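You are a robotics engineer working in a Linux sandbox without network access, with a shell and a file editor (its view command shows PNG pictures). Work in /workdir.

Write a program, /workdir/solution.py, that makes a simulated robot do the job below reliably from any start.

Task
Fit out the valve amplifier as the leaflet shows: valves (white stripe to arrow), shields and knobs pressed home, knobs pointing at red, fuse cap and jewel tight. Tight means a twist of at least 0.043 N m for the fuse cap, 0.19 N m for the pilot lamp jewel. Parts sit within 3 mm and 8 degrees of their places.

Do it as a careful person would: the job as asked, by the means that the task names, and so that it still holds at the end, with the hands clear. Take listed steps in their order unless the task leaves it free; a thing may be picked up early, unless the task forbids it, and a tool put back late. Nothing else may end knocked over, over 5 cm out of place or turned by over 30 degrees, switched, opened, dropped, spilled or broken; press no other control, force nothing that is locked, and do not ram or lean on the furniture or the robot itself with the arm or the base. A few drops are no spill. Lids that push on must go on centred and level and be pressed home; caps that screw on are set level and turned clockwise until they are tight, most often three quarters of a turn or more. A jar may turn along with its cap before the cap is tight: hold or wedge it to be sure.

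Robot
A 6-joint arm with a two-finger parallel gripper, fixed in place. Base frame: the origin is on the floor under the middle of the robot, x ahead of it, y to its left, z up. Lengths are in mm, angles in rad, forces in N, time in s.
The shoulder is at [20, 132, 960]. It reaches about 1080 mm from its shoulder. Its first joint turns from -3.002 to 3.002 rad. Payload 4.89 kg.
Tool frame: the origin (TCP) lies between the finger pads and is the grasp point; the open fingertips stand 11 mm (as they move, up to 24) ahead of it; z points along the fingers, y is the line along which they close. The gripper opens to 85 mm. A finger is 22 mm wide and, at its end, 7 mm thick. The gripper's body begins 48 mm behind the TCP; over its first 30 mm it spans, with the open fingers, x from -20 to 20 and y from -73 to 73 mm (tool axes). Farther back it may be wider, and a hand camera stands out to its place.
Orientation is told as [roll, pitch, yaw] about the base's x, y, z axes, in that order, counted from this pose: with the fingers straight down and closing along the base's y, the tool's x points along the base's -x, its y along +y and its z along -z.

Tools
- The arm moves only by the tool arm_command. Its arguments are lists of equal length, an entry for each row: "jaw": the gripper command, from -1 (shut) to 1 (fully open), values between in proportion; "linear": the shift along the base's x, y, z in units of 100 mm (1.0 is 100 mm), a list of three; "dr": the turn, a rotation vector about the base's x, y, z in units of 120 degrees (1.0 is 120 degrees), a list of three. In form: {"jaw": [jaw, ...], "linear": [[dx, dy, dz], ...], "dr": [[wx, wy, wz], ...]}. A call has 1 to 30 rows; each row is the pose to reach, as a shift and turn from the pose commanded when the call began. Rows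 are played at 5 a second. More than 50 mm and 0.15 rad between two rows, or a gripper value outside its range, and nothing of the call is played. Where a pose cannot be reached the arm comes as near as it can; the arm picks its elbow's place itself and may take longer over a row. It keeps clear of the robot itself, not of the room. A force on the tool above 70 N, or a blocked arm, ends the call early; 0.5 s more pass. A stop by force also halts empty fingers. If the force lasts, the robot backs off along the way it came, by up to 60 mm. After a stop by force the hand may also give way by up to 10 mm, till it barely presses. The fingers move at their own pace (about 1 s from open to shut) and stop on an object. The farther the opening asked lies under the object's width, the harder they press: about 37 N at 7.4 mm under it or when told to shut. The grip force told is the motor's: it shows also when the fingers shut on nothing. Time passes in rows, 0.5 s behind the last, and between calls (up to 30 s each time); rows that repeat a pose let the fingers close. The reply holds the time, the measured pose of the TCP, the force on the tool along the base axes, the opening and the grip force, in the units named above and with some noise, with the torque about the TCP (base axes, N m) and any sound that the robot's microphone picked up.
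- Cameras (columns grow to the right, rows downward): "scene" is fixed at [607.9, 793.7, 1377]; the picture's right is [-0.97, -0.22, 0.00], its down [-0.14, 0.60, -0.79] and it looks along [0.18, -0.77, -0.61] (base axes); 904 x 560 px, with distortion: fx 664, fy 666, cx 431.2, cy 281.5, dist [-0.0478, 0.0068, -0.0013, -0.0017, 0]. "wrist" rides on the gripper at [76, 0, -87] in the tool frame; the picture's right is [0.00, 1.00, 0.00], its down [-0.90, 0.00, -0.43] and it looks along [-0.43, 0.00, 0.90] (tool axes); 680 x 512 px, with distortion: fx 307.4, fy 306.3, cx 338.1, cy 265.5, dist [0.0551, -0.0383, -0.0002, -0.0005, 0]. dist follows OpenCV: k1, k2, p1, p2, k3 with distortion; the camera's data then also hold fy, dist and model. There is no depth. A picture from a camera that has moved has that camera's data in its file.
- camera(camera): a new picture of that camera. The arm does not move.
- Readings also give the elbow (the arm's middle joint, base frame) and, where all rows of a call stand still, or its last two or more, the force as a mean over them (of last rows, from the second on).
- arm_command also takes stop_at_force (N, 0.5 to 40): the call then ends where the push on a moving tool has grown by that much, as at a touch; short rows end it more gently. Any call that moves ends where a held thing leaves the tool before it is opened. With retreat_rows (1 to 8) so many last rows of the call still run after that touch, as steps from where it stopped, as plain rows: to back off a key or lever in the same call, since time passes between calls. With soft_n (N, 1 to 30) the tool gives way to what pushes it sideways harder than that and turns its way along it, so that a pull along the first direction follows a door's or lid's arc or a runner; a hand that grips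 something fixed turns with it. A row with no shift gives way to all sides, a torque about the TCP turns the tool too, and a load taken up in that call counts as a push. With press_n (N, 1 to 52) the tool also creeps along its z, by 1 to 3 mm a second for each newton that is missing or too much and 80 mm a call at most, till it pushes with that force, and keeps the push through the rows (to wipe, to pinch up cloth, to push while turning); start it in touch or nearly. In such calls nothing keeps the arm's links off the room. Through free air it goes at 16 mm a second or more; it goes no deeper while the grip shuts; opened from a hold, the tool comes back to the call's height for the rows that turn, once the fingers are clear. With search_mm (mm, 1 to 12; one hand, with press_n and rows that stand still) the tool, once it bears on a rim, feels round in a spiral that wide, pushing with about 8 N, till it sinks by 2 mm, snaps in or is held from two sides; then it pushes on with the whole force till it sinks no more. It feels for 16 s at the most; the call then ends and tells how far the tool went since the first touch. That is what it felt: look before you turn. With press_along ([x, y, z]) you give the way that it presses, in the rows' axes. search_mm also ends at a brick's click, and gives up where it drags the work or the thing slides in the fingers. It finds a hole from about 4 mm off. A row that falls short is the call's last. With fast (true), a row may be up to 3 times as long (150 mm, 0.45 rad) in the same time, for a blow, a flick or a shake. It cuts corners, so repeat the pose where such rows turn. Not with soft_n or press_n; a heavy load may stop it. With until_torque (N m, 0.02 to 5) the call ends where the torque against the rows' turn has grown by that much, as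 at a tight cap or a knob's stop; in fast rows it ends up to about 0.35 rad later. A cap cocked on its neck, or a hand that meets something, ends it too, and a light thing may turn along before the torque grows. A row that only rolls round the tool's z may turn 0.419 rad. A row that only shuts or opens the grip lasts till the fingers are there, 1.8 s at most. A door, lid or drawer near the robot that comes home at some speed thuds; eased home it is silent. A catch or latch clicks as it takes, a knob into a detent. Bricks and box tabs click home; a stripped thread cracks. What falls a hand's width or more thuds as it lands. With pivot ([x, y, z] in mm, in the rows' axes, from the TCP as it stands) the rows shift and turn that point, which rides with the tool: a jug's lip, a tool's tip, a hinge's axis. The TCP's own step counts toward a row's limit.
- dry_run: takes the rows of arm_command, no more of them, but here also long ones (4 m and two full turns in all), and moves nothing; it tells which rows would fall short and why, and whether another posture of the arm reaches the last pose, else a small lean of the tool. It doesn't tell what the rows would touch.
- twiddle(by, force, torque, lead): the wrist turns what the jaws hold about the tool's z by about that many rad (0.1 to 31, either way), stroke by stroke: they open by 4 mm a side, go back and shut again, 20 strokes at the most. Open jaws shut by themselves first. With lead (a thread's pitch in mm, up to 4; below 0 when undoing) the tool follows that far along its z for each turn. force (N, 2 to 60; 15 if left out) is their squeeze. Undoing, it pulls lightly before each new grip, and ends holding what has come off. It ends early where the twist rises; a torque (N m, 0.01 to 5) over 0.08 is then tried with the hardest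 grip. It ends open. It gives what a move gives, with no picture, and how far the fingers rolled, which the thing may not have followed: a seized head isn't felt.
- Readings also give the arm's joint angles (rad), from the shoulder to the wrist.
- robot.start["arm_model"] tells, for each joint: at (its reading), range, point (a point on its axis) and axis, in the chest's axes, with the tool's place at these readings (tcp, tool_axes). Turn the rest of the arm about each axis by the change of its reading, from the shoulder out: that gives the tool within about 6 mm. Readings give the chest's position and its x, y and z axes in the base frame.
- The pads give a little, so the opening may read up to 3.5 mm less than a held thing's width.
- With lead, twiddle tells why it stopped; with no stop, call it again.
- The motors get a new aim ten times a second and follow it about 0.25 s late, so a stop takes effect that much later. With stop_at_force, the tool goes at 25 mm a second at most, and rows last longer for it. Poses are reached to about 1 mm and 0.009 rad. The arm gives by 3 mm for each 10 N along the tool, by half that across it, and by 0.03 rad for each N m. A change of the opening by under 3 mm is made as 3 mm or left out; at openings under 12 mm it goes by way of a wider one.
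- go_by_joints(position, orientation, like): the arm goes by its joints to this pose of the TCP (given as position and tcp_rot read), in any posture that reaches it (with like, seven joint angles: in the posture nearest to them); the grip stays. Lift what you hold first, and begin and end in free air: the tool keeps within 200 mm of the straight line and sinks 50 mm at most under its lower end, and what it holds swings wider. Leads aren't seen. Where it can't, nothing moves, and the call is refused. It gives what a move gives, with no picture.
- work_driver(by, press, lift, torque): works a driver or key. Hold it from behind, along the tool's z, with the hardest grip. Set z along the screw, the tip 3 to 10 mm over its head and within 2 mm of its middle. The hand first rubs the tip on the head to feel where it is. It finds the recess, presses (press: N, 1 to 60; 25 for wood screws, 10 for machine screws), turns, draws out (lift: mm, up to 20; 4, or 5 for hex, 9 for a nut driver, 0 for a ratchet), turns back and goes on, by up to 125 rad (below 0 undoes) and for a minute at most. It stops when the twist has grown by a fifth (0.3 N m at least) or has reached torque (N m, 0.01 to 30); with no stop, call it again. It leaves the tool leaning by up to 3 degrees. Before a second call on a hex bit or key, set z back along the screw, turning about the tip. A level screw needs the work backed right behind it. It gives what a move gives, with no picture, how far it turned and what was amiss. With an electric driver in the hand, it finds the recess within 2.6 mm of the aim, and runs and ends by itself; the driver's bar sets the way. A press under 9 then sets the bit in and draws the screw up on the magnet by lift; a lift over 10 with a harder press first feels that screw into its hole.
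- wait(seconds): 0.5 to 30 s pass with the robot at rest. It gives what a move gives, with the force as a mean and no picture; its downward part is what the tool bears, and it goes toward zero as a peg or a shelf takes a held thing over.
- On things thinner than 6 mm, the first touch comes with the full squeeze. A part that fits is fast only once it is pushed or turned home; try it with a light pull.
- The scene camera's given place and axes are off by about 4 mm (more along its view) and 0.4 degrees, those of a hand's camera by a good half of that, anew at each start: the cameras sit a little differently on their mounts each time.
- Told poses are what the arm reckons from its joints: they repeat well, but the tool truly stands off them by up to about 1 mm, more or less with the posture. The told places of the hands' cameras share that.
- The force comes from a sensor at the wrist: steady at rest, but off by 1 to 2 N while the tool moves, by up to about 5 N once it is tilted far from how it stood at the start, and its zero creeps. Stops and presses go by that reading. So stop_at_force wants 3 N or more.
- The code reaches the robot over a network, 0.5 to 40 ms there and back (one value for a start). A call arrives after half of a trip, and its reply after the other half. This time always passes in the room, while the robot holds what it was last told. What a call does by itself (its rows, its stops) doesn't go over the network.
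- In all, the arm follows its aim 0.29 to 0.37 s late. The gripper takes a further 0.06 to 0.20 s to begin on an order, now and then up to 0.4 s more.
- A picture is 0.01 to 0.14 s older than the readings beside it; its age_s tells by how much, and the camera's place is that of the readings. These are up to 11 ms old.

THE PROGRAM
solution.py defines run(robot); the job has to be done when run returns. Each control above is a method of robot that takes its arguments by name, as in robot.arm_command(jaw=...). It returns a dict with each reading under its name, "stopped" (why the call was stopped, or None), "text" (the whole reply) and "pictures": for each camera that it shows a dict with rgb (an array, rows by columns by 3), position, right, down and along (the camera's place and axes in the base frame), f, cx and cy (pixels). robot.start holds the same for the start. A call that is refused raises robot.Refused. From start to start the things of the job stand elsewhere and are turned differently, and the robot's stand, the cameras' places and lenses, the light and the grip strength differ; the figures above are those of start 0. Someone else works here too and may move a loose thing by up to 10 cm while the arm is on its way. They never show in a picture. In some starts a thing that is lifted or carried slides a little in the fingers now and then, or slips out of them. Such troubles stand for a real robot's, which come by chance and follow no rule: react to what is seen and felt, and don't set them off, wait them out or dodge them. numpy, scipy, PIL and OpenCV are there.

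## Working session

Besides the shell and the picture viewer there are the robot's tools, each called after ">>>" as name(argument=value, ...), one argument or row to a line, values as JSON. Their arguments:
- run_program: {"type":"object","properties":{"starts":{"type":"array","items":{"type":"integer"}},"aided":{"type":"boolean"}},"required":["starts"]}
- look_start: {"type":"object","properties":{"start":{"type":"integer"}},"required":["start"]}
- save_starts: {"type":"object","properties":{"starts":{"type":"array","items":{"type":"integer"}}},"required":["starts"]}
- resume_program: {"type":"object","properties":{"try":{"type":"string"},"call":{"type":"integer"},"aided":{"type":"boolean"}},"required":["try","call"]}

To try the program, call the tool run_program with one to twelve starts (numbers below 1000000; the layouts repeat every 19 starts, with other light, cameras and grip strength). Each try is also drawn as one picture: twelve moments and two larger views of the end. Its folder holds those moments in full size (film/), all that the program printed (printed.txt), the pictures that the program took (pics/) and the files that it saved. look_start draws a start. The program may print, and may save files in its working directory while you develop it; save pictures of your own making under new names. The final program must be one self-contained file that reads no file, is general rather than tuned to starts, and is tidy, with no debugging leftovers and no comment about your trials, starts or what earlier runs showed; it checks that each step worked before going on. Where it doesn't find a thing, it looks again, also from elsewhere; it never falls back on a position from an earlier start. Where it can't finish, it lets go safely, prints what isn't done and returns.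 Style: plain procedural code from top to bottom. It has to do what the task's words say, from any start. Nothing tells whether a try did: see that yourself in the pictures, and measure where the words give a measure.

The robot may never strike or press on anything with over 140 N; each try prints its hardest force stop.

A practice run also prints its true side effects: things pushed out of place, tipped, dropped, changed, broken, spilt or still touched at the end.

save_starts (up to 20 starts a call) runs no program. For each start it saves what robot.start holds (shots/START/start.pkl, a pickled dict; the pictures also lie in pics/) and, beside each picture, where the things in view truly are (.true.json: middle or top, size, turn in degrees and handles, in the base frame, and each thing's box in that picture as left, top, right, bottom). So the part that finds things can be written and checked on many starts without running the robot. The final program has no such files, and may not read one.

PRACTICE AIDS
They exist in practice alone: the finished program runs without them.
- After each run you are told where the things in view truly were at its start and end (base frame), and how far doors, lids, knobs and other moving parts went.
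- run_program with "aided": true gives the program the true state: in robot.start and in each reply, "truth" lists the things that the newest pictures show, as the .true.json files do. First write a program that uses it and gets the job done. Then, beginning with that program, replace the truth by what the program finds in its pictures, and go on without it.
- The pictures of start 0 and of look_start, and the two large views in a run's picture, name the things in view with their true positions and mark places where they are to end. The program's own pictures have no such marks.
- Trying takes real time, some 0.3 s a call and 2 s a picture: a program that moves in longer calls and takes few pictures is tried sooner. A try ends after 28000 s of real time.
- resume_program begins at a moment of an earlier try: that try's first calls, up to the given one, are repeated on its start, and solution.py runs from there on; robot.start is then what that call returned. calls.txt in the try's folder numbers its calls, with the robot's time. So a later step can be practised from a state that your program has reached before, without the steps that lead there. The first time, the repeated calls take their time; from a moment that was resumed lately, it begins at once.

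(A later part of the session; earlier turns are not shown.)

```bash
cd /workdir && cat src/f_finding.py src/g_looking.py
```

```text
# ---------------------------------------------------------------- finding the loose things

CELL = 2.5
BENCH_SHEET = sheet(350, 540, CELL) - (90, 0, 0)


def bench_frame(job):
    """On the bench under the middle of the chassis, with x across the chassis and away from the robot."""
    across = job.chassis[:3, 1] * np.sign(job.chassis[:3, 1] @ outward(job.chassis[:3, 3]))
    return shift(*job.chassis[:2, 3], BENCH) @ turn(0, 0, heading(across))


def seen_as(views, marks, points):
    """Whether each point falls on marked pixels in any of the views that look down on it steeply."""
    return np.any([np.logical_and(*sampled(view, np.uint8(mark), points)) & (unit(view.pose[:3, 3] - points)[..., 2] > 0.72)
                   for view, mark in zip(views, marks)], axis=0)


def map_mat(job, views):
    """Notes how far the mat reaches, be it bare or under the things on it."""
    grid = placed(job.bench, BENCH_SHEET)
    bare = ndimage.binary_opening(seen_as(views, [likeness(tints(view), MAT) > 0.7 for view in views], grid), iterations=2)
    near = ndimage.distance_transform_edt(~bare & (floor_under(job, grid) == BENCH), CELL) < 40
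    job.mat |= ndimage.distance_transform_edt(near, CELL) > 42


def map_clutter(job, views):
    """Notes points on whatever else stands on the mat or behind it."""
    things, clouds = known_things(job), []
    plain = [(likeness(tints(view), MAT) > 0.2) | ndimage.binary_dilation(backdrop(view, things)[0] != MAT, iterations=9)
             for view in views]
    behind_edge = np.cumsum(job.mat, axis=1)[::2, ::2] > 8
    for height, cells in ((8, 1), (40, 4), (75, 4)):
        grid = placed(raised(job.bench, height), BENCH_SHEET[::2, ::2])
        taken = behind_edge & seen_as(views, [~mark for mark in plain], grid) & ~seen_as(views, plain, grid)
        taken = ndimage.binary_opening(taken, np.ones((cells, cells)))
        clouds.append(grid[taken & ~ndimage.binary_erosion(taken, iterations=3)])
    job.clutter = np.vstack(clouds)


def mat_margin(job, points):
    """How far inside the mat's edge the points lie."""
    cells = (placed(inverse(job.bench), points) - BENCH_SHEET[0, 0]) / CELL
    return ndimage.map_coordinates(ndimage.distance_transform_edt(job.mat, CELL), (cells[:, 1], cells[:, 0]), order=0)


def promising_spots(job, views, kind, stance):
    """Where the first piece of a thing of this kind seems to be, were it resting that way."""
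    things, (material, corners), grid = known_things(job), PIECES[kind][0], placed(job.bench, BENCH_SHEET)
    floors = floor_under(job, grid)
    for floor in np.unique(floors):
        grid[floors == floor, 2] = placed(resting(kind, stance, floor), corners.mean(0))[2]
    votes, voters = np.zeros(floors.shape, np.float32), 0.3
    for view in views:
        unexplained = 1 - likeness(tints(view), backdrop(view, things)[0])
        gain, in_sight = sampled(view, likeness(tints(view), MATERIAL_NUMBER[material]) * unexplained, grid)
        votes, voters = votes + gain * in_sight, voters + in_sight
    size = min(np.ptp(corners[:, 1]), 40) / CELL
    votes = ndimage.gaussian_filter(votes / voters, size / 4) - 0.8 * ndimage.gaussian_filter(votes / voters, size)
    votes *= job.mat * np.where(floors == DECK, 0.4, 1)
    peaks = (votes == ndimage.maximum_filter(votes, int(size) + 3)) & (votes > 0.04)
    return grid[peaks][np.argsort(-votes[peaks])[:7]]


def likely_things(job, views, kind):
    """Things of this kind that the views may show besides those that are known."""
    things, corners, found = known_things(job), PIECES[kind][0][1], []
    for ways in stances(kind):
        spots = list(promising_spots(job, views, kind, ways[0]))
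        if kind in VALVES and stands(ways[0]):
            spots += block_holes(job)
        for spot in spots:
            floor = floor_under(job, spot)
            starts = [resting(kind, shift(*spot) @ way @ shift(*-corners.mean(0)), floor) for way in ways]
            patches = cut_outs(views, things, kind, starts[0], 150 if kind == "valve block" else 15 if stands(ways[0]) else 75)
            start = max(starts, key=lambda pose: evidence(patches, kind, pose))
            if kind == "valve block":
                start = max((start @ shift(x, 0, 0) for x in range(-140, 141, 20)), key=lambda pose: evidence(patches, kind, pose))
            patches = cut_outs(views, things, kind, start, 20)
            pose = match(patches, kind, start, floor, finest=0.1)
            colour, body, rim = agreement(patches, kind, pose)
            found.append(Record(kind=kind, pose=pose, floor=floor, views=views, evidence=evidence(patches, kind, pose),
                                trust=np.sqrt(colour * body) * rim * plausibility(job, kind, pose, floor)))
    return [thing for thing in found if thing.trust > 0.25]


def plausibility(job, kind, pose, floor):
    """From 0 to 1, how likely a thing is to rest like this: on the mat, outside the others, leaning only on them."""
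    middle = corners_of(kind).mean(0)
    core, shell = (placed(pose, middle + (corners_of(kind) - middle) * size) for size in (0.65, 1.4))
    if mat_margin(job, core).mean() < 4 or not stands(pose) and (core[:, 2] < floor_under(job, core)).any():
        return 0
    if leans(kind, pose):
        return 0.9 if (np.maximum(shell[:, 2], floor) < floor_under(job, shell)).any() and floor == BENCH else 0.45
    return 1 if floor == BENCH or stands(pose) and floor < DECK else 0.6


def block_holes(job):
    return [placed(block.pose, (x, 0, 0)) for block in job.blocks if block.kind == "valve block" for x in BLOCK_HOLES]


def overlap(one, other):
    """Whether two things would stand in each other's room."""
    axes, radii = [], 0
    for thing in (one, other):
        corners = corners_of(thing.kind)
        axes.append(placed(thing.pose, lattice(0, 0, np.linspace(0, corners[:, 2].max(), 8)))[:, :2])
        radii += corners[:, 0].max()
    return length(axes[0][:, None] - axes[1]).min() < 0.7 * radii


def missing(job, kind):
    """How many things of this kind have still to be found."""
    wanted = max(sum(step[0] == kind for step in STEPS), 1)
    return wanted - sum(known == kind for known, _ in known_things(job))


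def find_things(job, views):
    """Adds what the views show to the known things, the big ones first."""
    for kinds in (("valve block",), ("fuse block",), ("shield",), VALVES, ("knob", "jewel", "fuse cap")):
        found = [thing for kind in kinds if missing(job, kind) for thing in likely_things(job, views, kind)]
        rivals = []
        for thing in sorted(found, key=lambda thing: -thing.evidence * thing.trust ** 0.5):
            if not any(overlap(thing, other) for other in rivals + job.loose * (thing.kind in KINDS)):
                rivals.append(thing)
        for thing in sorted(rivals, key=lambda thing: -thing.trust):
            if missing(job, thing.kind):
                (job.loose if thing.kind in KINDS else job.blocks).append(thing)
    for block in job.blocks:
        if block.kind == "fuse block" and missing(job, "fuse"):
            job.loose.append(Record(kind="fuse", pose=resting("fuse", block.pose, block.pose[2, 3]), floor=block.pose[2, 3], views=views))


STRIPE_ANGLES = wrapped(np.radians(np.arange(0, 360, 2)))


def stripe_signs(views, things, pose):
    """For every second degree round a valve's base, how clearly the stripe shows there, and how well it is seen."""
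    points = placed(pose @ turn(0, 0, -np.pi / 2), [ring(15.9, height, 180) for height in np.linspace(2, 16, 12)])
    normals = unit(points[0] - points[0].mean(0))
    signs, weights = np.zeros(180), np.zeros(180)
    for view in views:
        light, in_sight = sampled(view, np.log(view.rgb[..., 1:].mean(-1) + 10), points)
        covered, _ = sampled(view, np.uint8(backdrop(view, things, placed(pose, (0, 0, 9)))[1]), points)
        ridge = np.minimum(light - np.roll(light, 6, 1), light - np.roll(light, -6, 1)).reshape(4, 3, 180).mean(1)
        sight = view.pose[:3, 3] - points[6]
        square_on = np.einsum("ij,ij->i", normals, unit(sight - np.outer(sight @ pose[:3, 2], pose[:3, 2])))
        size = np.einsum("ij,ij->i", normals, sight) / length(sight) ** 3 * view.lens[0, 0] ** 2
        weight = size * (square_on > 0.6) * (in_sight & (covered == 0)).all(0)
        signs, weights = signs + weight * (ridge.min(0) + ridge.mean(0)) / 2, weights + weight
    return signs / (weights + 0.1), weights


# ---------------------------------------------------------------- looking round

# Where the hand stops to look: x, y and z in the bench frame, its roll and its outward lean.
BENCH_STOPS = ((-260, 260, 260, 0, 0), (-340, 0, 200, 0, 0.3), (-260, -260, 260, 0, 0),
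               (-90, -260, 260, 0, 0), (-90, 0, 260, 0, 0), (-90, 260, 260, 0, 0))
DECK_STOPS = ((-40, 60, 200, -2, 0), (-40, 40, 180, -1, 0), (-60, 0, 180, 0, 0), (-40, -40, 180, 1, 0), (-40, -60, 200, 2, 0))


def look_from(job, stops, offset=(0, 0, 0)):
    views = []
    for *place, roll, lean in stops:
        tool = job.bench @ shift(*np.add(place, offset)) @ turn(0, 0, roll) @ turn(0, -lean, 0) @ FINGERS_DOWN
        out = outward(tool[:3, 3])
        travel(job, within_reach(shift(*out * min(850 - out @ (tool[:3, 3] - FIRST_JOINT), 0)) @ tool), 85)
        views.append(take_picture(job))
    return views


def find_chassis(job):
    """Finds the chassis, first with the fixed camera, else from high over the bench. Gives the views of the bench."""
    for bearing in (None, 0, 0.6, -0.6):
        if bearing is not None:
            travel(job, turn(0, 0, bearing) @ shift(600, 0, 1100) @ FINGERS_DOWN, 85)
        for camera in ("scene",) if bearing is None else ("wrist", "scene"):
            pose = spot_chassis(take_picture(job, camera))
            if pose is not None:
                job.chassis = pose
                job.bench, job.mat = bench_frame(job), np.zeros(BENCH_SHEET.shape[:2], bool)
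                views = look_from(job, BENCH_STOPS)
                if locate_chassis(job, views, (28, 8)) >= 6:
                    return views if locate_chassis(job, views + look_from(job, DECK_STOPS), (8, 3, 3), True) >= 12 else None
    return None


def survey(job):
    """Finds everything on the bench afresh, and again from elsewhere if some is missing. Tells whether the chassis is there."""
    for _ in range(2):
        views = None
        if job.bench is not None:
            job.surveys += 1
            views = look_from(job, BENCH_STOPS, (30 * np.cos(2.4 * job.surveys), 60 * np.sin(2.4 * job.surveys), 0))
            if locate_chassis(job, views + look_from(job, DECK_STOPS[1:4]), (16, 3)) < 6:
                views = None
        views = views or find_chassis(job)
        if not views:
            return False
        job.blocks, job.loose, job.in_doubt = [], [], False
        map_mat(job, views)
        find_things(job, views)
        map_clutter(job, views)
        if not any(missing(job, kind) for kind in PIECES):
            break
    for part in job.loose:
        if part.kind in VALVES and stands(part.pose):
            turn_to_stripe(job, part, views, 180)
    return True


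def look_at(job, point, bearing, offset):
    """A picture of a point from that far short of right above it, looking along the bearing as nearly as there is room."""
    points = obstacles(job)
    tools = [within_reach(shift(*point) @ turn(0, 0, bearing + off) @ shift(CAMERA_OUT - offset, 0, height) @ FINGERS_DOWN)
             for height in (90, 110, 130, 155, 180) for off in (0, 0.25, -0.25)]
    travel(job, next((tool for tool in tools if pose_cost(points, tool, 75, 0) < 5 and clearance(points, tool, 75) > 15), tools[-1]), 75)
    return take_picture(job)


def look_closely(job, part):
    """Refines a part's pose from a new picture. Tells whether the part is still there."""
    view = take_picture(job)
    in_block = part.kind == "fuse" and stands(part.pose)
    thing = next(block for block in job.blocks if block.kind == "fuse block") if in_block else part
    thing.views = thing.views + [view]
    things = [known for known in known_things(job, thing) if known[1] is not part.pose]
    patches = cut_outs(thing.views if leans(thing.kind, thing.pose) else [view], things, thing.kind, thing.pose, 12)
    pose = match(patches, thing.kind, thing.pose, thing.floor, 1.5, 0.08)
    _, body, rim = agreement(cut_outs([view], things, thing.kind, pose, 12), thing.kind, pose)
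    if body * rim < 0.22 or length(pose[:3, 3] - thing.pose[:3, 3]) > 9:
        job.in_doubt = True
        return False
    part.pose = pose @ inverse(thing.pose) @ part.pose
    thing.pose = pose
    return True


def turn_to_stripe(job, part, views, within):
    """Turns a valve's pose to where the views show its stripe, within so many degrees. Tells whether they do."""
    signs, _ = stripe_signs(views, known_things(job, part), part.pose)
    signs[np.abs(STRIPE_ANGLES) > np.radians(within)] = 0
    if signs.max() < 0.2:
        return False
    peak = STRIPE_ANGLES[np.argmax(signs)]
    offsets = wrapped(STRIPE_ANGLES - peak)
    weights = np.maximum(signs - signs.max() / 3, 0) * (np.abs(offsets) < 0.25)
    part.pose = part.pose @ turn(0, 0, peak + np.average(offsets, weights=weights))
    return True


def find_stripe(job, part):
    """Looks at a standing valve from the side where its stripe most likely is, till the stripe is seen face on."""
    for _ in range(7):
        signs, weights = stripe_signs(part.views, known_things(job, part), part.pose)
        unseen = ndimage.gaussian_filter1d(np.exp(-3 * weights), 12, mode="wrap")
        part.pose = part.pose @ turn(0, 0, STRIPE_ANGLES[np.argmax(np.maximum(signs, 0.12) + 0.1 * unseen)])
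        above, points = raised(part.pose, BENCH + 140 - part.pose[2, 3]), obstacles(job)
        tools = [within_reach(above @ turn(0, 0, np.pi / 2 + off) @ shift(-30, 0, up) @ FINGERS_DOWN)
                 for up in (0, 25, 50) for off in (0, 0.25, -0.25)]
        travel(job, next((tool for tool in tools if pose_cost(points, tool, 70, 0) < 5), tools[-1]), 70)
        if not look_closely(job, part):
            return False
        if turn_to_stripe(job, part, part.views[-1:], 32):
            return True
    job.in_doubt = True
    return False
```

```bash
cd /workdir && cat src/s_skills.py src/t_chassis.py src/u_run.py; cat dev/spy.py dev/build.sh dev/f.sh
```

```text
# ---------------------------------------------------------------- taking and letting go

def holds(job, part):
    return -4.5 < job.reply["opening"] - KINDS[part.kind].width < 4.5


def take(job, part, grasp):
    """Looks at the part once more from just above, and picks it up."""
    shape = KINDS[part.kind]
    above = max(shape.outline[-1][0] - shape.low + 10, 45)
    if travel(job, backed_off(part.pose @ grasp, above), shape.width + OPEN_BY) and look_closely(job, part):
        tool = part.pose @ grasp
        move(job, within_reach(backed_off(tool, above - 5)))
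        play(job, [within_reach(pose) for pose in line(job.aim, tool, 10)] + [tool], stop_at_force=8)
        if length(difference(job.aim, tool)[:3]) < 3:
            set_fingers(job, 0)
            if holds(job, part):
                part.grasp, job.held = grasp, part
                job.loose = [other for other in job.loose if other is not part]
                move(job, raised(job.aim, 22), step=8)
                return holds(job, part)
            set_fingers(job, shape.width + OPEN_BY)
        move(job, within_reach(backed_off(job.aim, above)))
    job.in_doubt = True
    return False


def let_go(job):
    """Opens the fingers a little and draws them up off the part."""
    part, job.held = job.held, None
    shape = KINDS[part.kind]
    part.pose = measured(job) @ inverse(part.grasp)
    set_fingers(job, shape.width + 9)
    clear = backed_off(job.aim, shape.outline[-1][0] - shape.low + 8)
    play(job, [within_reach(pose) for pose in line(job.aim, clear, 15)])


def height_over(job, goal):
    """How far the foot of the part in the hand is above its goal."""
    return (measured(job) @ inverse(job.held.grasp))[2, 3] - goal[2, 3]


def press(job, force, rows, **options):
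    play(job, [job.aim] * rows, press_n=force, press_along=[0, 0, -1], **options)


def feel_into(job, goal, entry, search=3):
    """Lowers the part in the hand onto its goal till it bears, and feels for the hole if it stands too high."""
    tool = goal @ job.held.grasp
    move(job, within_reach(raised(tool, job.aim[2, 3] - tool[2, 3] - 2)))
    move(job, raised(tool, -1), step=4, stop_at_force=5)
    if height_over(job, goal) > entry and holds(job, job.held):
        press(job, 8, 8)
        if height_over(job, goal) > entry:
            press(job, 10, 6, search_mm=search)
        press(job, 1, 4)
    return height_over(job, goal) <= entry and holds(job, job.held)


def carry(job, goal):
    """Brings the part in the hand over its goal. Tells whether it arrives there."""
    part = job.held
    return travel(job, raised(goal @ part.grasp, KINDS[part.kind].rise)) and holds(job, part)


def resting_places(job, part, lying=False):
    """Where a part can be put: standing valves and the fuse in a free hole of their block, all else on free mat."""
    if part.kind == "fuse" and not lying:
        spots = [block.pose[:3, 3] for block in job.blocks if block.kind == "fuse block"]
    elif part.kind in VALVES and not lying:
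        spots = [hole for hole in block_holes(job)
                 if all(other is part or length(other.pose[:3, 3] - hole) > 20 for other in job.loose)]
    else:
        grid = placed(job.bench, BENCH_SHEET[::8, ::8]).reshape(-1, 3)
        room = cKDTree(obstacles(job, part)[:, :2]).query(grid[:, :2])[0] - 30 * lying
        x, y, _ = np.abs(placed(inverse(job.chassis), grid)).T - 30 * lying
        free = (mat_margin(job, grid) > 35 + 30 * lying) & (room > 30) & ((x > 230) | (y > 145 + job.pull))
        awkward = np.abs(length((grid - FIRST_JOINT)[:, :2]) - 650) + length(grid - job.chassis[:3, 3]) / 2 - 4 * np.minimum(room, 80)
        spots = grid[free][np.argsort(awkward[free])[:12:4]]
    if lying:
        stance = turn(0, 0, heading(job.bench[:, 0])) @ turn(0, -LYING_TILT[part.kind], 0) @ shift(*-corners_of(part.kind).mean(0))
    else:
        stance = turn(0, 0, heading(job.chassis[:, 0]))
    return [resting(part.kind, shift(*spot) @ stance, spot[2]) for spot in spots]


def put_down(job, places):
    """Stands the part in the hand on the handiest of these places, and lets go of it."""
    part, points = job.held, obstacles(job)
    shape = KINDS[part.kind]
    options = [min(((pose_cost(points, place @ turn(0, 0, spin) @ part.grasp, shape.width + 9, shape.rise)
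                     + abs(wrapped(spin)) * (part.kind == "knob"), place @ turn(0, 0, spin)) for spin in GRASP_TURNS),
                   key=lambda option: option[0]) for place in places]
    for cost, goal in sorted(options, key=lambda option: option[0])[:2]:
        if holds(job, part) and cost < np.inf and carry(job, goal):
            if feel_into(job, goal, 9 if part.kind in VALVES + ("fuse",) else 20, 6):
                let_go(job)
                job.loose.append(Record(kind=part.kind, pose=goal, floor=floor_under(job, goal[:3, 3]), views=[]))
                return
    if holds(job, part):
        move(job, raised(job.aim, BENCH - job.aim[2, 3]), step=5, stop_at_force=4)
    let_go(job)
    job.in_doubt = True


def set_aside(job, part):
    """Puts a part where it is easy to take, standing if that can be done; failing that, a neighbour that is in the way."""
    for other in sorted(job.loose, key=lambda other: length(other.pose[:3, 3] - part.pose[:3, 3]))[:3]:
        for lying in (False,) if stands(other.pose) else (False, True):
            places = [place for place in resting_places(job, other, lying)
                      if other is part or length((place - part.pose)[:3, 3]) > length((other.pose - part.pose)[:3, 3]) + 20]
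            plan = plan_grasp(job, other, places, False)
            if plan:
                take(job, other, plan.grasp)
                if job.held:
                    put_down(job, places)
                return
    job.in_doubt = True


# ---------------------------------------------------------------- fitting

def press_home(job, goal):
    """Presses the part in the hand down till it snaps in."""
    for extra in (0, 8):
        if "snap" not in job.heard:
            press(job, KINDS[job.held.kind].push + extra, 14)
            press(job, 1, 6)
    return "snap" in job.heard


def stroke_range(job, axis):
    """How far the hand may turn back and forth about an upright axis from where it is."""
    points, width, ends = obstacles(job, job.held), KINDS[job.held.kind].width + 9, []
    limit = max(pose_cost(points, job.aim, width, 0) + 1.5, 3)
    for sense in (1, -1):
        angle = 0.0
        while abs(angle) < 1.0:
            cost = pose_cost(points, axis @ turn(0, 0, angle + 0.1 * sense) @ inverse(axis) @ job.aim, width, 0)
            if cost == np.inf or cost > limit and abs(angle) > 0.25:
                break
            angle += 0.1 * sense
        ends.append(angle)
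    return ends


def screw_tight(job, goal):
    """Turns the part in the hand clockwise, stroke by stroke, till it is tight."""
    kind = job.held.kind
    axis, start, wide = shift(*goal[:3, 3]), job.aim, KINDS[kind].width + 9
    back, forth = stroke_range(job, axis)
    arc = [axis @ turn(0, 0, angle) @ inverse(axis) @ start for angle in np.arange(back, forth - 0.01, -0.1)]
    at, turned = int(round(back / 0.1)), 0.0
    for _ in range(40):
        sunk = [raised(pose, -min(turned / (2 * np.pi), 2)) for pose in arc]
        if not play(job, sunk[at:], until_torque=TIGHT[kind] + 0.08) and bears_twist(job, axis):
            return True
        turned, at = turned - difference(sunk[at], job.aim)[5], 0
        way = sunk[int(np.argmin([length(difference(pose, job.aim)[3:]) for pose in sunk]))::-1]
        play(job, [job.aim] + way + way[-1:] * 2, [wide] * (len(way) + 2) + [0])
        if turned > 20 or not holds(job, job.held):
            break
    return False


def bears_twist(job, axis):
    """Leans on the part in the hand a little further. Tells whether it resists with more than it needs to be tight."""
    for _ in range(3):
        move(job, axis @ turn(0, 0, -0.02 - TIGHT[job.held.kind] / 6) @ inverse(axis) @ job.aim)
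        if job.reply["torque"][2] > TIGHT[job.held.kind] + 0.1:
            return True
    return False


def fit(job, part, plan):
    """One attempt to fetch a part and fit it. A part that doesn't go in is put down again."""
    shape, seat = KINDS[part.kind], inverse(job.chassis) @ plan.goal
    done = take(job, part, plan.grasp) and carry(job, plan.goal)
    if done:
        locate_chassis(job, [take_picture(job)], (4,))
        goal, job.heard = job.chassis @ seat, ""
        done = feel_into(job, goal, shape.entry) or "snap" in job.heard
        if done and part.kind in TIGHT:
            done = screw_tight(job, goal)
        elif done and shape.push:
            done = press_home(job, goal)
    if done:
        let_go(job)
    elif job.held:
        put_down(job, resting_places(job, part))
    return done


def plan_fit(job, part, place):
    if not stands(part.pose):
        return None
    return plan_grasp(job, part, [job.chassis @ shift(*place)], part.kind in KEYED)


def carry_out(job, kind, place):
    """Fits a part of this kind at its place, looking round and trying again where that is needed."""
    for attempt in range(10):
        if (job.in_doubt or all(part.kind != kind for part in job.loose)) and not survey(job):
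            break
        plans = [(plan_fit(job, part, place), part) for part in job.loose if part.kind == kind]
        if not plans:
            continue
        plan, part = sorted(plans, key=lambda pair: pair[0].cost if pair[0] else np.inf)[attempt // 3 % len(plans)]
        if kind in VALVES and stands(part.pose):
            if not find_stripe(job, part):
                continue
            plan = plan_fit(job, part, place)
        if plan is None:
            set_aside(job, part)
        elif fit(job, part, plan):
            job.fitted.append((kind, place))
            return True
    return False


# ---------------------------------------------------------------- bringing the chassis within reach

def all_in_reach(chassis, most):
    """Whether, with the chassis at this pose, the hand can get at every place in its turn at no more than this cost."""
    for number, (kind, place) in enumerate(STEPS):
        points = obstacles(Record(chassis=chassis, blocks=[], loose=[], fitted=STEPS[:number], clutter=np.zeros((0, 3))))
        rounds = ([grasp_pose(kind, about, tilt, True) for about in GRASP_TURNS] for tilt in UPRIGHT_TILTS)
        if not any(arrival_costs(points, kind, chassis @ shift(*place), grasps[9::18] if kind == "knob" else grasps).min() < most
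                   for grasps in rounds):
            return False
    return True


def pull_needed(job):
    """How far the chassis has to come, transformers first, for the arm to reach all its places."""
    if job.chassis[:3, 1] @ outward(job.chassis[:3, 3]) > 0 or all_in_reach(job.chassis, 3.5):
        return 0
    return next((distance for distance in range(5, 140, 5) if all_in_reach(job.chassis @ shift(0, distance, 0), 2.5)), 140) + 2


def in_the_way(job, part):
    """Whether the chassis, or a block that it shoves along, would run into the part."""
    fronts = [(-180, 180, 0, 95 + job.pull)]
    for thing in job.blocks + [part]:
        x, y, _ = placed(inverse(job.chassis) @ thing.pose, corners_of(thing.kind)).T
        shove = max((front - y.min() for left, right, back, front in fronts
                     if x.max() > left - 10 and x.min() < right + 10 and y.max() > back), default=-np.inf)
        if shove > 0:
            fronts.append((x.min(), x.max(), y.mean(), y.max() + shove))
    return part.floor == BENCH and shove > -15


def pull_chassis(job):
    """Takes the chassis by its small transformer and slides it towards the robot."""
    tool = min((job.chassis @ shift(-10, 68, 29) @ turn(0, 0, yaw) @ FINGERS_DOWN for yaw in (0, np.pi)),
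               key=lambda pose: abs(arm_posture(pose).roll))
    if travel(job, within_reach(raised(tool, 60)), 70) and move(job, tool, step=10, stop_at_force=8):
        set_fingers(job, 0)
        if abs(job.reply["opening"] - 48) < 6:
            move(job, shift(*job.chassis[:3, 1] * (job.pull + 9)) @ tool, step=3)
            move(job, shift(*difference(job.aim, measured(job))[:3]) @ job.aim, step=3)
            job.chassis = shift(*difference(tool, measured(job))[:2], 0) @ job.chassis
        set_fingers(job, 70)
    move(job, within_reach(raised(job.aim, 60)), step=20)
    job.in_doubt = True


def bring_within_reach(job):
    """Draws the chassis nearer if the arm can't reach all its places, first clearing its way."""
    job.pull = pull_needed(job)
    for _ in range(12):
        if not job.pull:
            break
        blocking = [part for part in job.loose if in_the_way(job, part)]
        if blocking:
            set_aside(job, max(blocking, key=lambda part: placed(part.pose, corners_of(part.kind))[:, 2].max()))
        else:
            pull_chassis(job)
        if job.in_doubt:
            job.pull = pull_needed(job) if survey(job) else 0
    job.pull = 0


def push_chassis_back(job, home):
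    """Slides the chassis back with both fingertips on its rear wall, if it stands far from where it was."""
    for _ in range(5):
        away = placed(inverse(job.chassis), home[:3, 3])
        if length(away) < 42 or away[1] > -20:
            break
        wall = job.chassis @ shift(-10, 95, -14) @ turn(0, 0, -np.pi / 2)
        before, touching, after = (wall @ shift(x - 14, 0, 0) @ turn(0, -0.35, 0) @ FINGERS_DOWN for x in (-10, 0, -away[1] - 5))
        if travel(job, raised(before, 40), 85) and move(job, before, step=10, stop_at_force=8):
            move(job, after, step=1)
            job.chassis = job.chassis @ shift(0, difference(touching, measured(job))[:3] @ job.chassis[:3, 1], 0)
            move(job, shift(*job.chassis[:3, 1] * 30) @ job.aim, step=6)
    return length(job.chassis[:3, 3] - home[:3, 3]) < 50


# ---------------------------------------------------------------- the job

def run(robot):
    job = Record(robot=robot, reply=robot.start, width=85, held=None, heard="", mount=np.zeros(6),
                 chassis=shift(2000, 0, DECK), bench=None, blocks=[], loose=[], fitted=[], clutter=np.zeros((0, 3)),
                 surveys=0, in_doubt=True, pull=0)
    job.aim = measured(job)
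    try:
        if survey(job):
            home = job.chassis
            bring_within_reach(job)
            for kind, place in STEPS:
                if not carry_out(job, kind, place):
                    break
            if not push_chassis_back(job, home):
                print("Not done: the chassis isn't back in its place.")
            travel(job, within_reach(job.bench @ shift(-260, 0, 260) @ FINGERS_DOWN), 85)
        else:
            print("The chassis can't be found.")
    except robot.Refused as refusal:
        print("The robot refused a move:", refusal)
        if job.held:
            put_down(job, [])
    for number, (kind, _) in enumerate(STEPS, 1):
        if number > len(job.fitted):
            print(f"Not done: part {number} of {len(STEPS)}, a {kind}.")


# ======== dev logging only
import pickle, time, inspect, traceback
np.set_printoptions(suppress=True,precision=1,linewidth=250)
LOG=open('log.txt','w'); SPY=Record(n=0,truth=[],off=np.zeros(3),notes=[])
def log(*a): print(*a,file=LOG,flush=True)
def note(*a): log('NOTE',*a); SPY.notes.append(' '.join(map(str,a)))
def who(k=2): return '<'.join([f.function for f in inspect.stack(0)[2:8] if f.function not in ('wrapper','<listcomp>')][:k])
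def brief(t): return f"{t['name']} {t['centre']} y{t['yaw']} t{t.get('tilt')}"
def versus(kind,P):
    c=placed(P,(0,2.7*(kind=='knob'),(KINDS[kind].outline[-1][0]-PINS*(kind in VALVES))/2)) if kind in KINDS else P[:3,3]-(0,0,9)
    T=[t for t in SPY.truth if TRUE_KIND.get(t['name'],t['name'])==kind]
    if not T: return None
    t=min(T,key=lambda t:length(c-t['centre']))
    return np.r_[t['centre']+SPY.off-c,np.degrees(wrapped(np.radians(t['yaw'])-heading(P[:,0])))*(kind in KEYED and P[2,2]>.99),t.get('tilt',0)-np.degrees(np.arccos(min(P[2,2],1)))]
def take_picture(job, camera="wrist"):
    r=job.robot.camera(camera=camera); tag={'look_from':'survey','look_closely':'close','fit':'held','look_at':'at'}.get(who(1),camera)
    pic=dict(r['pictures'][camera]); pic['tool']=measured(job); pic['truth']=r.get('truth'); pic['opening']=job.reply['opening']
    pic['held']=(job.held.kind,job.held.grasp) if job.held else None; pic['mount']=job.mount; pic['known']=known_things(job); pic['fitted']=list(job.fitted); pic['bench']=job.bench
    pic['rgb']=cv2.imencode('.png',pic['rgb'])[1]
    pickle.dump(pic,open(f's{SPY.n:03d}{tag}.pkl','wb')); log('PIC',SPY.n,tag); SPY.n+=1
    SPY.truth=(SPY.truth if tag=='survey' else [])+(r.get('truth') or [])
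    if job.held:
        e=versus(job.held.kind,measured(job)@inverse(job.held.grasp)); log('INHAND',e)
        if e is not None and (length(e[:3])>3 or abs(e[3])>4 or abs(e[4])>3): note('inhand',job.held.kind,e,job.reply['t'])
    return view_of(job,r['pictures'][camera],camera)
_play=play
def play(job,poses,widths=None,**o):
    ok=_play(job,poses,widths,**o); r=job.reply
    skip=('t:','position','tcp_rot','force:','torque:','opening','gripper_force','joint','elbow','chest','mean force')
    e=difference(poses[-1],measured(job)); txt=' | '.join(l[:110] for l in r['text'].split('\n') if not l.startswith(skip))
    log(r['t'],who(),len(poses),{k:v for k,v in o.items() if k!='press_along'} or '',r['position'],'e',np.round(e[:3],1).tolist(),round(float(length(e[3:])),3),'F',r['force'],'Tz',r['torque'][2],'op',r['opening'],txt)
    if (not ok and not o) or any(w in txt for w in ('thud','crack','left the tool')): note(r['t'],who(),txt[:120])
    return ok
def spy(name,show):
    f=globals()[name]
    def wrapper(*a,**k):
        t0=time.process_time()
        if name=='survey': SPY.truth=[]
        if name=='carry_out': log('=====',*a[1:])
        r=f(*a,**k); log('>>',name,'%.1fs'%(time.process_time()-t0),show(r,*a)); return r
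    globals()[name]=wrapper
def tell(th): return f"{th.kind} {th.pose[:3,3]} t{np.degrees(np.arccos(min(th.pose[2,2],1))):.0f} err {versus(th.kind,th.pose)}"
def show_survey(r,job):
    T=[t for t in SPY.truth if t['name']=='amplifier chassis']
    if T: SPY.off=job.chassis[:3,3]-true_pose(T[-1])[:3,3]
    miss=[k for k in PIECES if missing(job,k)]
    if job.surveys or miss: note('survey',job.reply['t'],miss or '')
    for th in job.blocks+job.loose:
        e=versus(th.kind,th.pose)
        if e is not None and (length(e[:3])>5 or abs(e[4])>6): note('misplaced',tell(th))
    return f"{r} {job.chassis[:3,3]} off {SPY.off} mount {job.mount*[1,1,1,1e3,1e3,1e3]} clutter {len(job.clutter)}"+''.join(f"\n    {tell(th)} {getattr(th,'trust',0):.2f}" for th in job.blocks+job.loose)
spy('survey',show_survey)
spy('locate_chassis',lambda r,*a:r)
spy('look_closely',lambda r,job,p:(r or note('gone',p.kind,versus(p.kind,p.pose),job.reply['t']),tell(p)))
spy('find_stripe',lambda r,job,p:(r or note('nostripe',job.reply['t']),tell(p)))
spy('pull_needed',lambda r,job:r and note('pull',r))
spy('set_aside',lambda r,job,p:note('aside',p.kind[:3],'DOUBT' if job.in_doubt else ''))
spy('fit',lambda r,job,p,plan:(r or note('FAILED',p.kind,job.reply['t']),'cost %.1f tilt %.0f'%(plan.cost,np.degrees(np.arccos(-plan.grasp[2,2])))))
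spy('carry_out',lambda r,*a:r)
_run=run
def run(robot):
    try: _run(robot)
    except Exception: traceback.print_exc(file=LOG); print(traceback.format_exc()[-600:])
    print('; '.join(SPY.notes)[:900],'| cpu %.0f'%time.process_time())
cd /workdir
if [ "$1" = final ]; then cat src/[a-y]_*.py > solution.py; else cat src/[a-y]_*.py dev/truthlib.py dev/spy.py $1 > solution.py; fi
python -m py_compile solution.py; rm -rf __pycache__; wc -l solution.py
f () 
{ 
    sed 's/the force on the tool changed by as much a/FORCE/; s/stopped in row/st/; s/mean force/mF/; s/, /,/g' runs/$1/log.txt | awk -v a=$2 -v b=$3 '{t=$1+0} t>0{on=(t>=a&&t<=b)} on' | grep -v '^>> locate' | cut -c1-${4:-175}
}
```

View /workdir/start0/pics/000_scene.png

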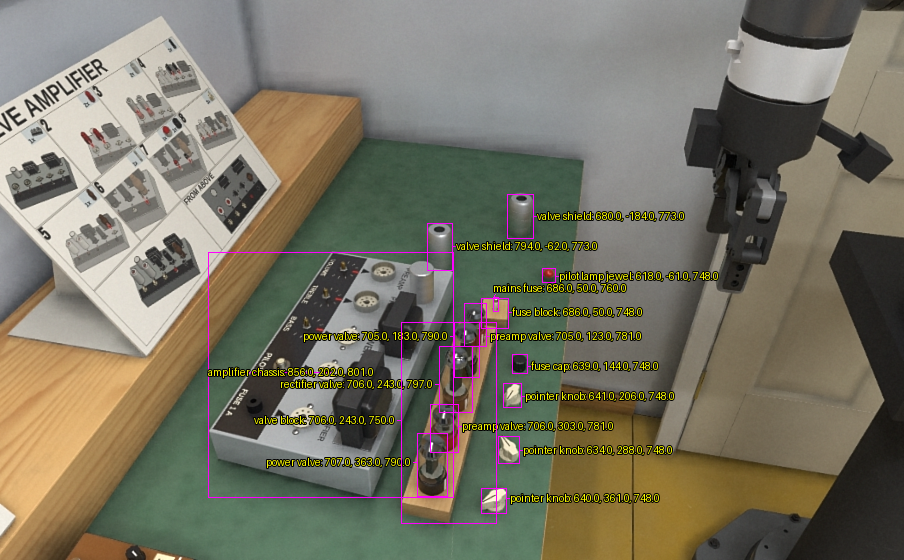

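```bash
cd /workdir && cat dev/lib.py dev/truthlib.py dev/x1.py dev/x2.py dev/t25.py dev/t26.py dev/t18.py dev/sh.py dev/ed.py; ls runs | tail -40; df -h . | tail -1
```

```text
import glob,json,pickle,sys,time
sys.path.insert(0,'/workdir/dev')
from mont import mont
for _f in sorted(glob.glob('/workdir/src/[a-y]_*.py'))+['/workdir/dev/truthlib.py']: exec(compile(open(_f).read(),_f,'exec'))
np.set_printoptions(suppress=True,precision=2,linewidth=200)
def shot_truth(s):
    T=json.load(open(f'/workdir/shots/{s%19}/pics/000_scene.true.json')); return T['things'] if isinstance(T,dict) else T
def L(f): return pickle.load(open(f,'rb'))
def LP(f):
    p=L(f)
    if p['rgb'].ndim<3: p['rgb']=cv2.imdecode(p['rgb'],1)
    return p
def VW(job,f):
    p=LP(f); T=p['tool']
    job.reply=dict(position=T[:3,3],tcp_rot=Rotation.from_matrix((T@FINGERS_DOWN)[:3,:3]).as_euler('xyz'),opening=p['opening'])
    v=view_of(job,p,'scene' if 'scene' in f else 'wrist'); v.truth=p['truth']; v.tool=T; v.held=p['held']; v.file=f
    return v
RUNS={int(d.split('start')[1]):d for d in sorted(glob.glob('/workdir/runs/009_*')+glob.glob('/workdir/runs/010_*'))}
def overlay(v,kind,P,size=300,gamma=0.75,lines=True):
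    pcs=in_painting_order(v,kind,P); a=np.vstack([p for _,p in pcs]); c=(a.min(0)+a.max(0))/2; k=size/(np.ptp(a,axis=0).max()*1.25+6)
    M=np.array([[k,0,size/2-k*c[0]],[0,k,size/2-k*c[1]]])
    im=np.uint8(255*(np.clip(cv2.warpAffine(v.rgb[...,::-1].copy(),M,(size,size),flags=cv2.INTER_CUBIC),0,255)/255)**gamma)
    for m,p in pcs if lines else []: cv2.polylines(im,[cv2.convexHull(np.int32(((p-c)*k+size/2)*16))],True,(0,255,255),1,cv2.LINE_AA,4)
    return im
DBG=[]
def JOB(s):
    job=Record(fitted=[],rivals=[]); job.chassis,job.mount=L(RUNS[s]+'/cal.pkl'); job.bench=bench_frame(job)
    th=[Record(kind=k,pose=P,floor=f) for k,P,f in L(RUNS[s]+'/found.pkl')]; job.blocks=th[:2]; job.loose=th[2:]
    job.off=job.chassis[:3,3]-true_pose(shot_truth(s)[0])[:3,3]
    return job
import os
def JV(f):
    """job and view as they were when picture f was taken"""
    p=L(f); job=Record(mount=p['mount'],fitted=p['fitted'],bench=p['bench'],pull=0,clutter=np.zeros((0,3)),chassis=p['known'][0][1])
    th=[Record(kind=k,pose=P) for k,P in p['known'][1:len(p['known'])-len(p['fitted'])]]
    job.blocks=[t for t in th if t.kind not in KINDS]; job.loose=[t for t in th if t.kind in KINDS]
    for t in th: t.floor=BENCH if t.kind not in KINDS or not stands(t.pose) else float(floor_under(job,t.pose[:3,3]))
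    return job,VW(job,f)
def surveys(d):
    """(job, six views) for each survey of a run"""
    fs=sorted(glob.glob(d+'/s[0-9]*.pkl')); i=0
    while i<len(fs):
        if 'survey' in fs[i]:
            n=11 if 'scene' in fs[i-1] or 'wrist' in fs[i-1] else 9
            if i+n>=len(fs): break
            job,_=JV(fs[i+n]); job.blocks=[]; job.loose=[]; job.mat=np.zeros(BENCH_SHEET.shape[:2],bool)
            yield job,[VW(job,f) for f in fs[i:i+n]]; i+=n
        else: i+=1
TRUE_KIND={'mains fuse':'fuse','preamp valve':'preamp valve','power valve':'power valve','rectifier valve':'rectifier valve','valve shield':'shield','fuse cap':'fuse cap','pilot lamp jewel':'jewel','pointer knob':'knob'}
def true_pose(t):
    k=TRUE_KIND.get(t['name']); c=np.array(t['centre'],float); yaw=np.radians(t.get('yaw',0))
    if t['name']=='amplifier chassis': return shift(c[0],c[1],DECK)@turn(0,0,yaw)
    if t['name']=='valve block': return shift(c[0],c[1],BLOCK_TOP)@turn(0,0,yaw)
    if t['name']=='fuse block': return shift(c[0],c[1],BENCH+16)@turn(0,0,yaw)
    if k is None: return None
    top=KINDS[k].outline[-1][0]; mid=(top-PINS*(k in VALVES))/2
    return shift(*c)@turn(0,0,yaw)@turn(np.radians(t.get('tilt',0))*(t.get('tilt',0)>8),0,0)@shift(0,-2.7*(k=='knob'),-mid)
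def true_world(job,T):
    job.loose=[]; job.block=job.fuse_block=None; job.clutter=np.zeros((0,3))
    for t in T:
        P=true_pose(t)
        if t['name']=='amplifier chassis': job.chassis=P
        elif t['name']=='valve block': job.block=P
        elif t['name']=='fuse block': job.fuse_block=P
        elif P is not None: job.loose.append(Record(kind=TRUE_KIND[t['name']],pose=P))
    job.loose=[p for p in job.loose if not any(k==p.kind and length(placed(job.chassis,pl)-p.pose[:3,3])<8 for k,pl in job.fitted)]
    if job.block is None:
        V=sorted([p.pose[:3,3] for p in job.loose if p.kind in VALVES and abs(p.pose[2,3]-760)<2 and p.pose[2,2]>.99 and p.kind=='power valve'],key=lambda v:v[1])
        if V: job.block=shift(V[0][0],V[0][1]+60,BLOCK_TOP)@turn(0,0,-np.pi/2)

def run(robot):
    job = Record(robot=robot, reply=robot.start, width=24, held=None, heard="", mount=np.zeros(6),
                 chassis=shift(904.74,146.4,DECK)@turn(0,0,np.arctan2(.9998,.0198)), bench=None, blocks=[], loose=[], fitted=list(STEPS), clutter=np.zeros((0, 3)),
                 surveys=0, in_doubt=True, pull=0)
    job.aim = measured(job)
    def tr():
        T=[t for t in robot.camera(camera='scene')['truth'] if 'chassis' in t['name']][0]; print(T['centre'],T['yaw'])
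        job.chassis=true_pose(T)
    tools=[job.chassis @ shift(-20, 68, 34) @ turn(0, 0, yaw) @ FINGERS_DOWN for yaw in (np.pi/2, -np.pi/2)]
    tool = min(tools, key=lambda pose: abs(arm_posture(pose).roll))
    print(arm_posture(tool).spare, arm_posture(shift(80,0,50)@tool).spare)
    if travel(job, within_reach(raised(tool, 60)), 85) and move(job, tool, step=10, stop_at_force=8):
        set_fingers(job, 0); print(job.reply['opening'])
        for d in (20,40):
            ok=move(job, shift(*job.chassis[:3, 1] * -d) @ tool, step=3); r=job.reply; print(ok,r['force'],r['torque'],difference(tool,measured(job)),r['opening'])
        move(job, shift(*difference(job.aim, measured(job))[:3]) @ job.aim, step=3)
        set_fingers(job, 85)
    move(job, within_reach(raised(job.aim, 60)), step=20); tr()
    for name,h,width,tilt,step,dist in (('open slow',-14,85,.35,1,55),):
        wall = job.chassis @ shift(-10, 95, h) @ turn(0, 0, -np.pi / 2)
        off=11*np.cos(tilt)+fingertip(width)*np.sin(tilt)
        before, touching, after = (wall @ shift(x - off, 0, fingertip(width)-11) @ turn(0, -tilt, 0) @ FINGERS_DOWN for x in (-10, 0, dist))
        if travel(job, raised(before, 40), width) and move(job, before, step=10, stop_at_force=8):
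            ok=move(job, after, step=step); r=job.reply; d=difference(touching, measured(job))[:3] @ job.chassis[:3, 1]
            print(name,ok,r['force'],r['torque'],d, r['stopped'])
            move(job, shift(*job.chassis[:3, 1] * 30) @ job.aim, step=6); tr()

def run(robot):
    job = Record(robot=robot, reply=robot.start, width=85, held=None, heard="", mount=np.zeros(6),
                 chassis=shift(2000, 0, DECK), bench=None, blocks=[], loose=[], fitted=[], clutter=np.zeros((0, 3)),
                 surveys=0, in_doubt=True, pull=0)
    job.aim = measured(job); survey(job); rng=np.random.default_rng(int(job.chassis[0,3]*10))
    b=heading(job.bench[:,0])
    for p in sorted(job.loose,key=lambda p:p.pose[1,3]):
        look_at(job,placed(p.pose,corners_of(p.kind).mean(0)),b+rng.uniform(-.8,.8),0)
    log('DROPS',SPY.n)
    P=[p for p in job.loose if stands(p.pose)]; P=[p for p in P if p.kind not in VALVES]+[p for p in P if p.kind in VALVES][:2]
    for i,p in enumerate(P):
        place=(job.chassis@shift(rng.uniform(-150,150),rng.uniform(-50,20),65)) if rng.random()<.5 else shift(*rng.uniform(-40,40,2),0)@resting_places(job,Record(kind='power valve',pose=p.pose),True)[0]
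        place=shift(*place[:2,3],DECK+65 if place[2,3]>DECK else BENCH+60)
        plan=plan_grasp(job,p,[raised(place,40)],False)
        if plan and take(job,p,plan.grasp):
            tool=raised(plan.goal,-40)@plan.grasp; ax=np.cross(outward(tool[:3,3]),UP)*rng.uniform(.3,.7)
            travel(job,within_reach(nudged(tool,np.r_[0,0,0,ax]))); job.held=None; set_fingers(job,70); move(job,within_reach(raised(job.aim,60)))
    log('AFTER',SPY.n); SPY.truth=[]
    look_from(job,BENCH_STOPS); look_from(job,DECK_STOPS[1:4]); T={tuple(t['centre']):t for t in SPY.truth if t['name'] in TRUE_KIND}
    job.loose=[Record(kind='rectifier valve',pose=shift(*h)) for h in block_holes(job)]
    for c,t in sorted(T.items(),key=lambda i:i[0][1]):
        if t['tilt']>5 or c[2]>800:
            print(t['name'][-5:],c[2],t['tilt'],end='; ')
            for bb,off in ((b,0),(b+1.2,100),(b-1.2,100)): look_at(job,np.array(c,float),bb,off)
from lib import *
import re
from collections import defaultdict
D=defaultdict(list); ims=[];lab=[]
for d in sorted(glob.glob('../runs/015_*')):
    off=np.array(re.findall(r'off \[(.*?)\]',open(d+'/log.txt').read())[0].split(),float)
    for f in sorted(glob.glob(d+'/s*at.pkl')):
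        job,v=JV(f); p=min(job.loose,key=lambda p:length((placed(p.pose,corners_of(p.kind).mean(0))-v.pose[:3,3])[:2])); k=p.kind
        things=known_things(job,p); P=p.pose
        if stands(P): P=resting(k,shift(*P[:3,3])@turn(0,0,heading(P[:,0])),p.floor)
        Q=match(cut_outs([v],things,k,P,12),k,P,p.floor,1.5,.08); a=agreement(cut_outs([v],things,k,Q,12),k,Q)
        mid=(0,2.7*(k=='knob'),(KINDS[k].outline[-1][0]-PINS*(k in VALVES))/2); t=min((t for t in v.truth if TRUE_KIND.get(t['name'])==k),key=lambda t:length(placed(P,mid)-t['centre']))
        e=[(placed(X,mid)-t['centre']-off)@v.tool[:3,:2] for X in (P,Q)]
        D[k,stands(P)].append(np.r_[e[0],e[1],a]); 
        if d[-2:] in('t1','24','34'): ims.append(overlay(v,k,Q,150)); lab.append('%.1f %.1f'%tuple(e[1]))
for k in D: a=np.array(D[k]); print(k[0],k[1],len(a),a.mean(0),a.std(0)[:4])
mont(ims,13,'../v/a.png',labels=lab)
from lib import *
import re
d='../runs/016_start23'; n0=int(re.findall(r'AFTER (\d+)',open(d+'/log.txt').read())[0]); fs=[f for f in sorted(glob.glob(d+'/s*at.pkl')) if int(f[-9:-6])>=n0]
def crop(v,c,mm,size=220):
    p=pixels(v,np.array(c,float)); k=size/(mm*v.lens[0,0]/((c-v.pose[:3,3])@v.pose[:3,2])); M=np.array([[k,0,size/2-k*p[0]],[0,k,size/2-k*p[1]]])
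    return np.uint8(255*(np.clip(cv2.warpAffine(v.rgb[...,::-1].copy(),M,(size,size),flags=cv2.INTER_CUBIC),0,255)/255)**.8)
rows=[[],[],[]]
for i in range(0,len(fs),3):
    V=[JV(f)[1] for f in fs[i:i+3]]; t=min((t for t in V[0].truth if t['name'] in TRUE_KIND),key=lambda t:length((t['centre']-V[0].pose[:3,3])[:2]))
    for r,v in zip(rows,V): r.append(crop(v,t['centre'],110 if 'valve' in t['name'] else 60))
V=[JV(f)[1] for f in fs[6:9]]; t=[t for t in V[0].truth if t['name']=='mains fuse'][0]; print(t)
for r,v in zip(rows,V): r.append(crop(v,t['centre'],60))
mont(sum(rows,[]),len(rows[0]),'../v/a.png')
from lib import *
def report(tag,job,V):
    T=sum([v.truth or [] for v in V],[]); C=[t for t in T if t['name']=='amplifier chassis']
    off=job.chassis[:3,3]-true_pose(C[-1])[:3,3] if C else 0
    t0=time.time(); out=[]; job.mat=np.zeros(BENCH_SHEET.shape[:2],bool); job.blocks=[]; job.loose=[]; map_mat(job,V); find_things(job,V)
    for th in job.blocks+job.loose:
        if not hasattr(th,'trust'): continue
        kind,P,a=th.kind,th.pose,th.trust; nm=kind[:3]+kind[-1]
        c=placed(P,(0,2.7*(kind=='knob'),(KINDS[kind].outline[-1][0]-PINS*(kind in VALVES))/2)) if kind in KINDS else P[:3,3]
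        t=min((t for t in T if TRUE_KIND.get(t['name'],t['name'])==kind),key=lambda t:length(c-t['centre']),default=dict(centre=c,tilt=0,yaw=0)); e=(c-off-t['centre'])[:2]
        if a<.5 or length(e)>2.5 or P[2,2]<.999: out.append(nm+' %.2f'%a+('[%.1f,%.1f]'%tuple(e) if length(e)>2.5 else '')+(' t%d/%d'%(np.degrees(np.arccos(P[2,2])),t['tilt']) if P[2,2]<.999 or t['tilt']>3 else ''))
    print(tag,'%.0fs'%(time.time()-t0),[k for k in PIECES if missing(job,k)],' | '.join(out),flush=True)
if __name__=='__main__':
  for a in sys.argv[1:]:
    if a=='old':
        for s in RUNS:
            job=JOB(s); report(s,job,[VW(job,f) for f in sorted(glob.glob(RUNS[s]+'/s*survey.pkl'))][:6])
    else:
        for d in sorted(glob.glob('../runs/'+a+'*')):
            for i,(job,V) in zip(range(3),surveys(d)): report(d[8:]+'.%d'%i,job,V[:6])
from lib import *
# usage: sh.py out cols scale dir n n n ... : whole pictures with the known things outlined
ims=[];lab=[]
for a in sys.argv[3:]:
    if 'start' in a: d='../runs/'+a; continue
    f=glob.glob(d+'/s%03d*.pkl'%int(a))[0]; job,v=JV(f); im=np.uint8(255*(v.rgb[...,::-1]/255)**.8).copy()
    things=[(p.kind,p.pose) for p in job.loose]+([(v.held[0],v.tool@inverse(v.held[1]))] if v.held else [])
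    for k,P in things:
        if (P[:3,3]-v.pose[:3,3])@v.pose[:3,2]>30:
            for m,p in in_painting_order(v,k,P): cv2.polylines(im,[cv2.convexHull(np.int32(p*16))],True,(0,255,255),1,cv2.LINE_AA,4)
    ims.append(im); lab.append(d[-7:]+' '+a)
mont(ims,int(sys.argv[1]),'../v/a.png',float(sys.argv[2]),lab)
import glob
def sub(a,b,f=None):
    fs=[f] if f else [g for g in sorted(glob.glob('/workdir/src/*.py')) if a in open(g).read()]
    assert len(fs)==1,(fs,a)
    s=open(fs[0]).read(); assert a in s,a; open(fs[0],'w').write(s.replace(a,b))
def fn(name,new):
    """replace a whole top-level function"""
    import re
    for g in sorted(glob.glob('/workdir/src/*.py')):
        s=open(g).read(); m=re.search(r'^def %s\(.*?(?=^\S|\Z)'%name,s,re.S|re.M)
        if m: open(g,'w').write(s[:m.start()]+(new.strip('\n')+'\n\n\n' if new else '')+s[m.end():]); return
    raise KeyError(name)
008_start0
008_start1
008_start2
008_start4
009_start0
010_start1
010_start10
010_start11
010_start12
010_start14
010_start2
010_start3
010_start6
010_start8
011_start10
011_start11
011_start12
011_start2
011_start3
011_start6
011_start7
012_start10
013_start10
014_start23
014_start24
014_start26
014_start27
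014_start30
014_start32
014_start33
014_start34
014_start35
014_start36
014_start37
014_start47
015_start1
015_start23
015_start24
015_start34
016_start23
/dev/vda        252G  4.1G   78G   5% /
```

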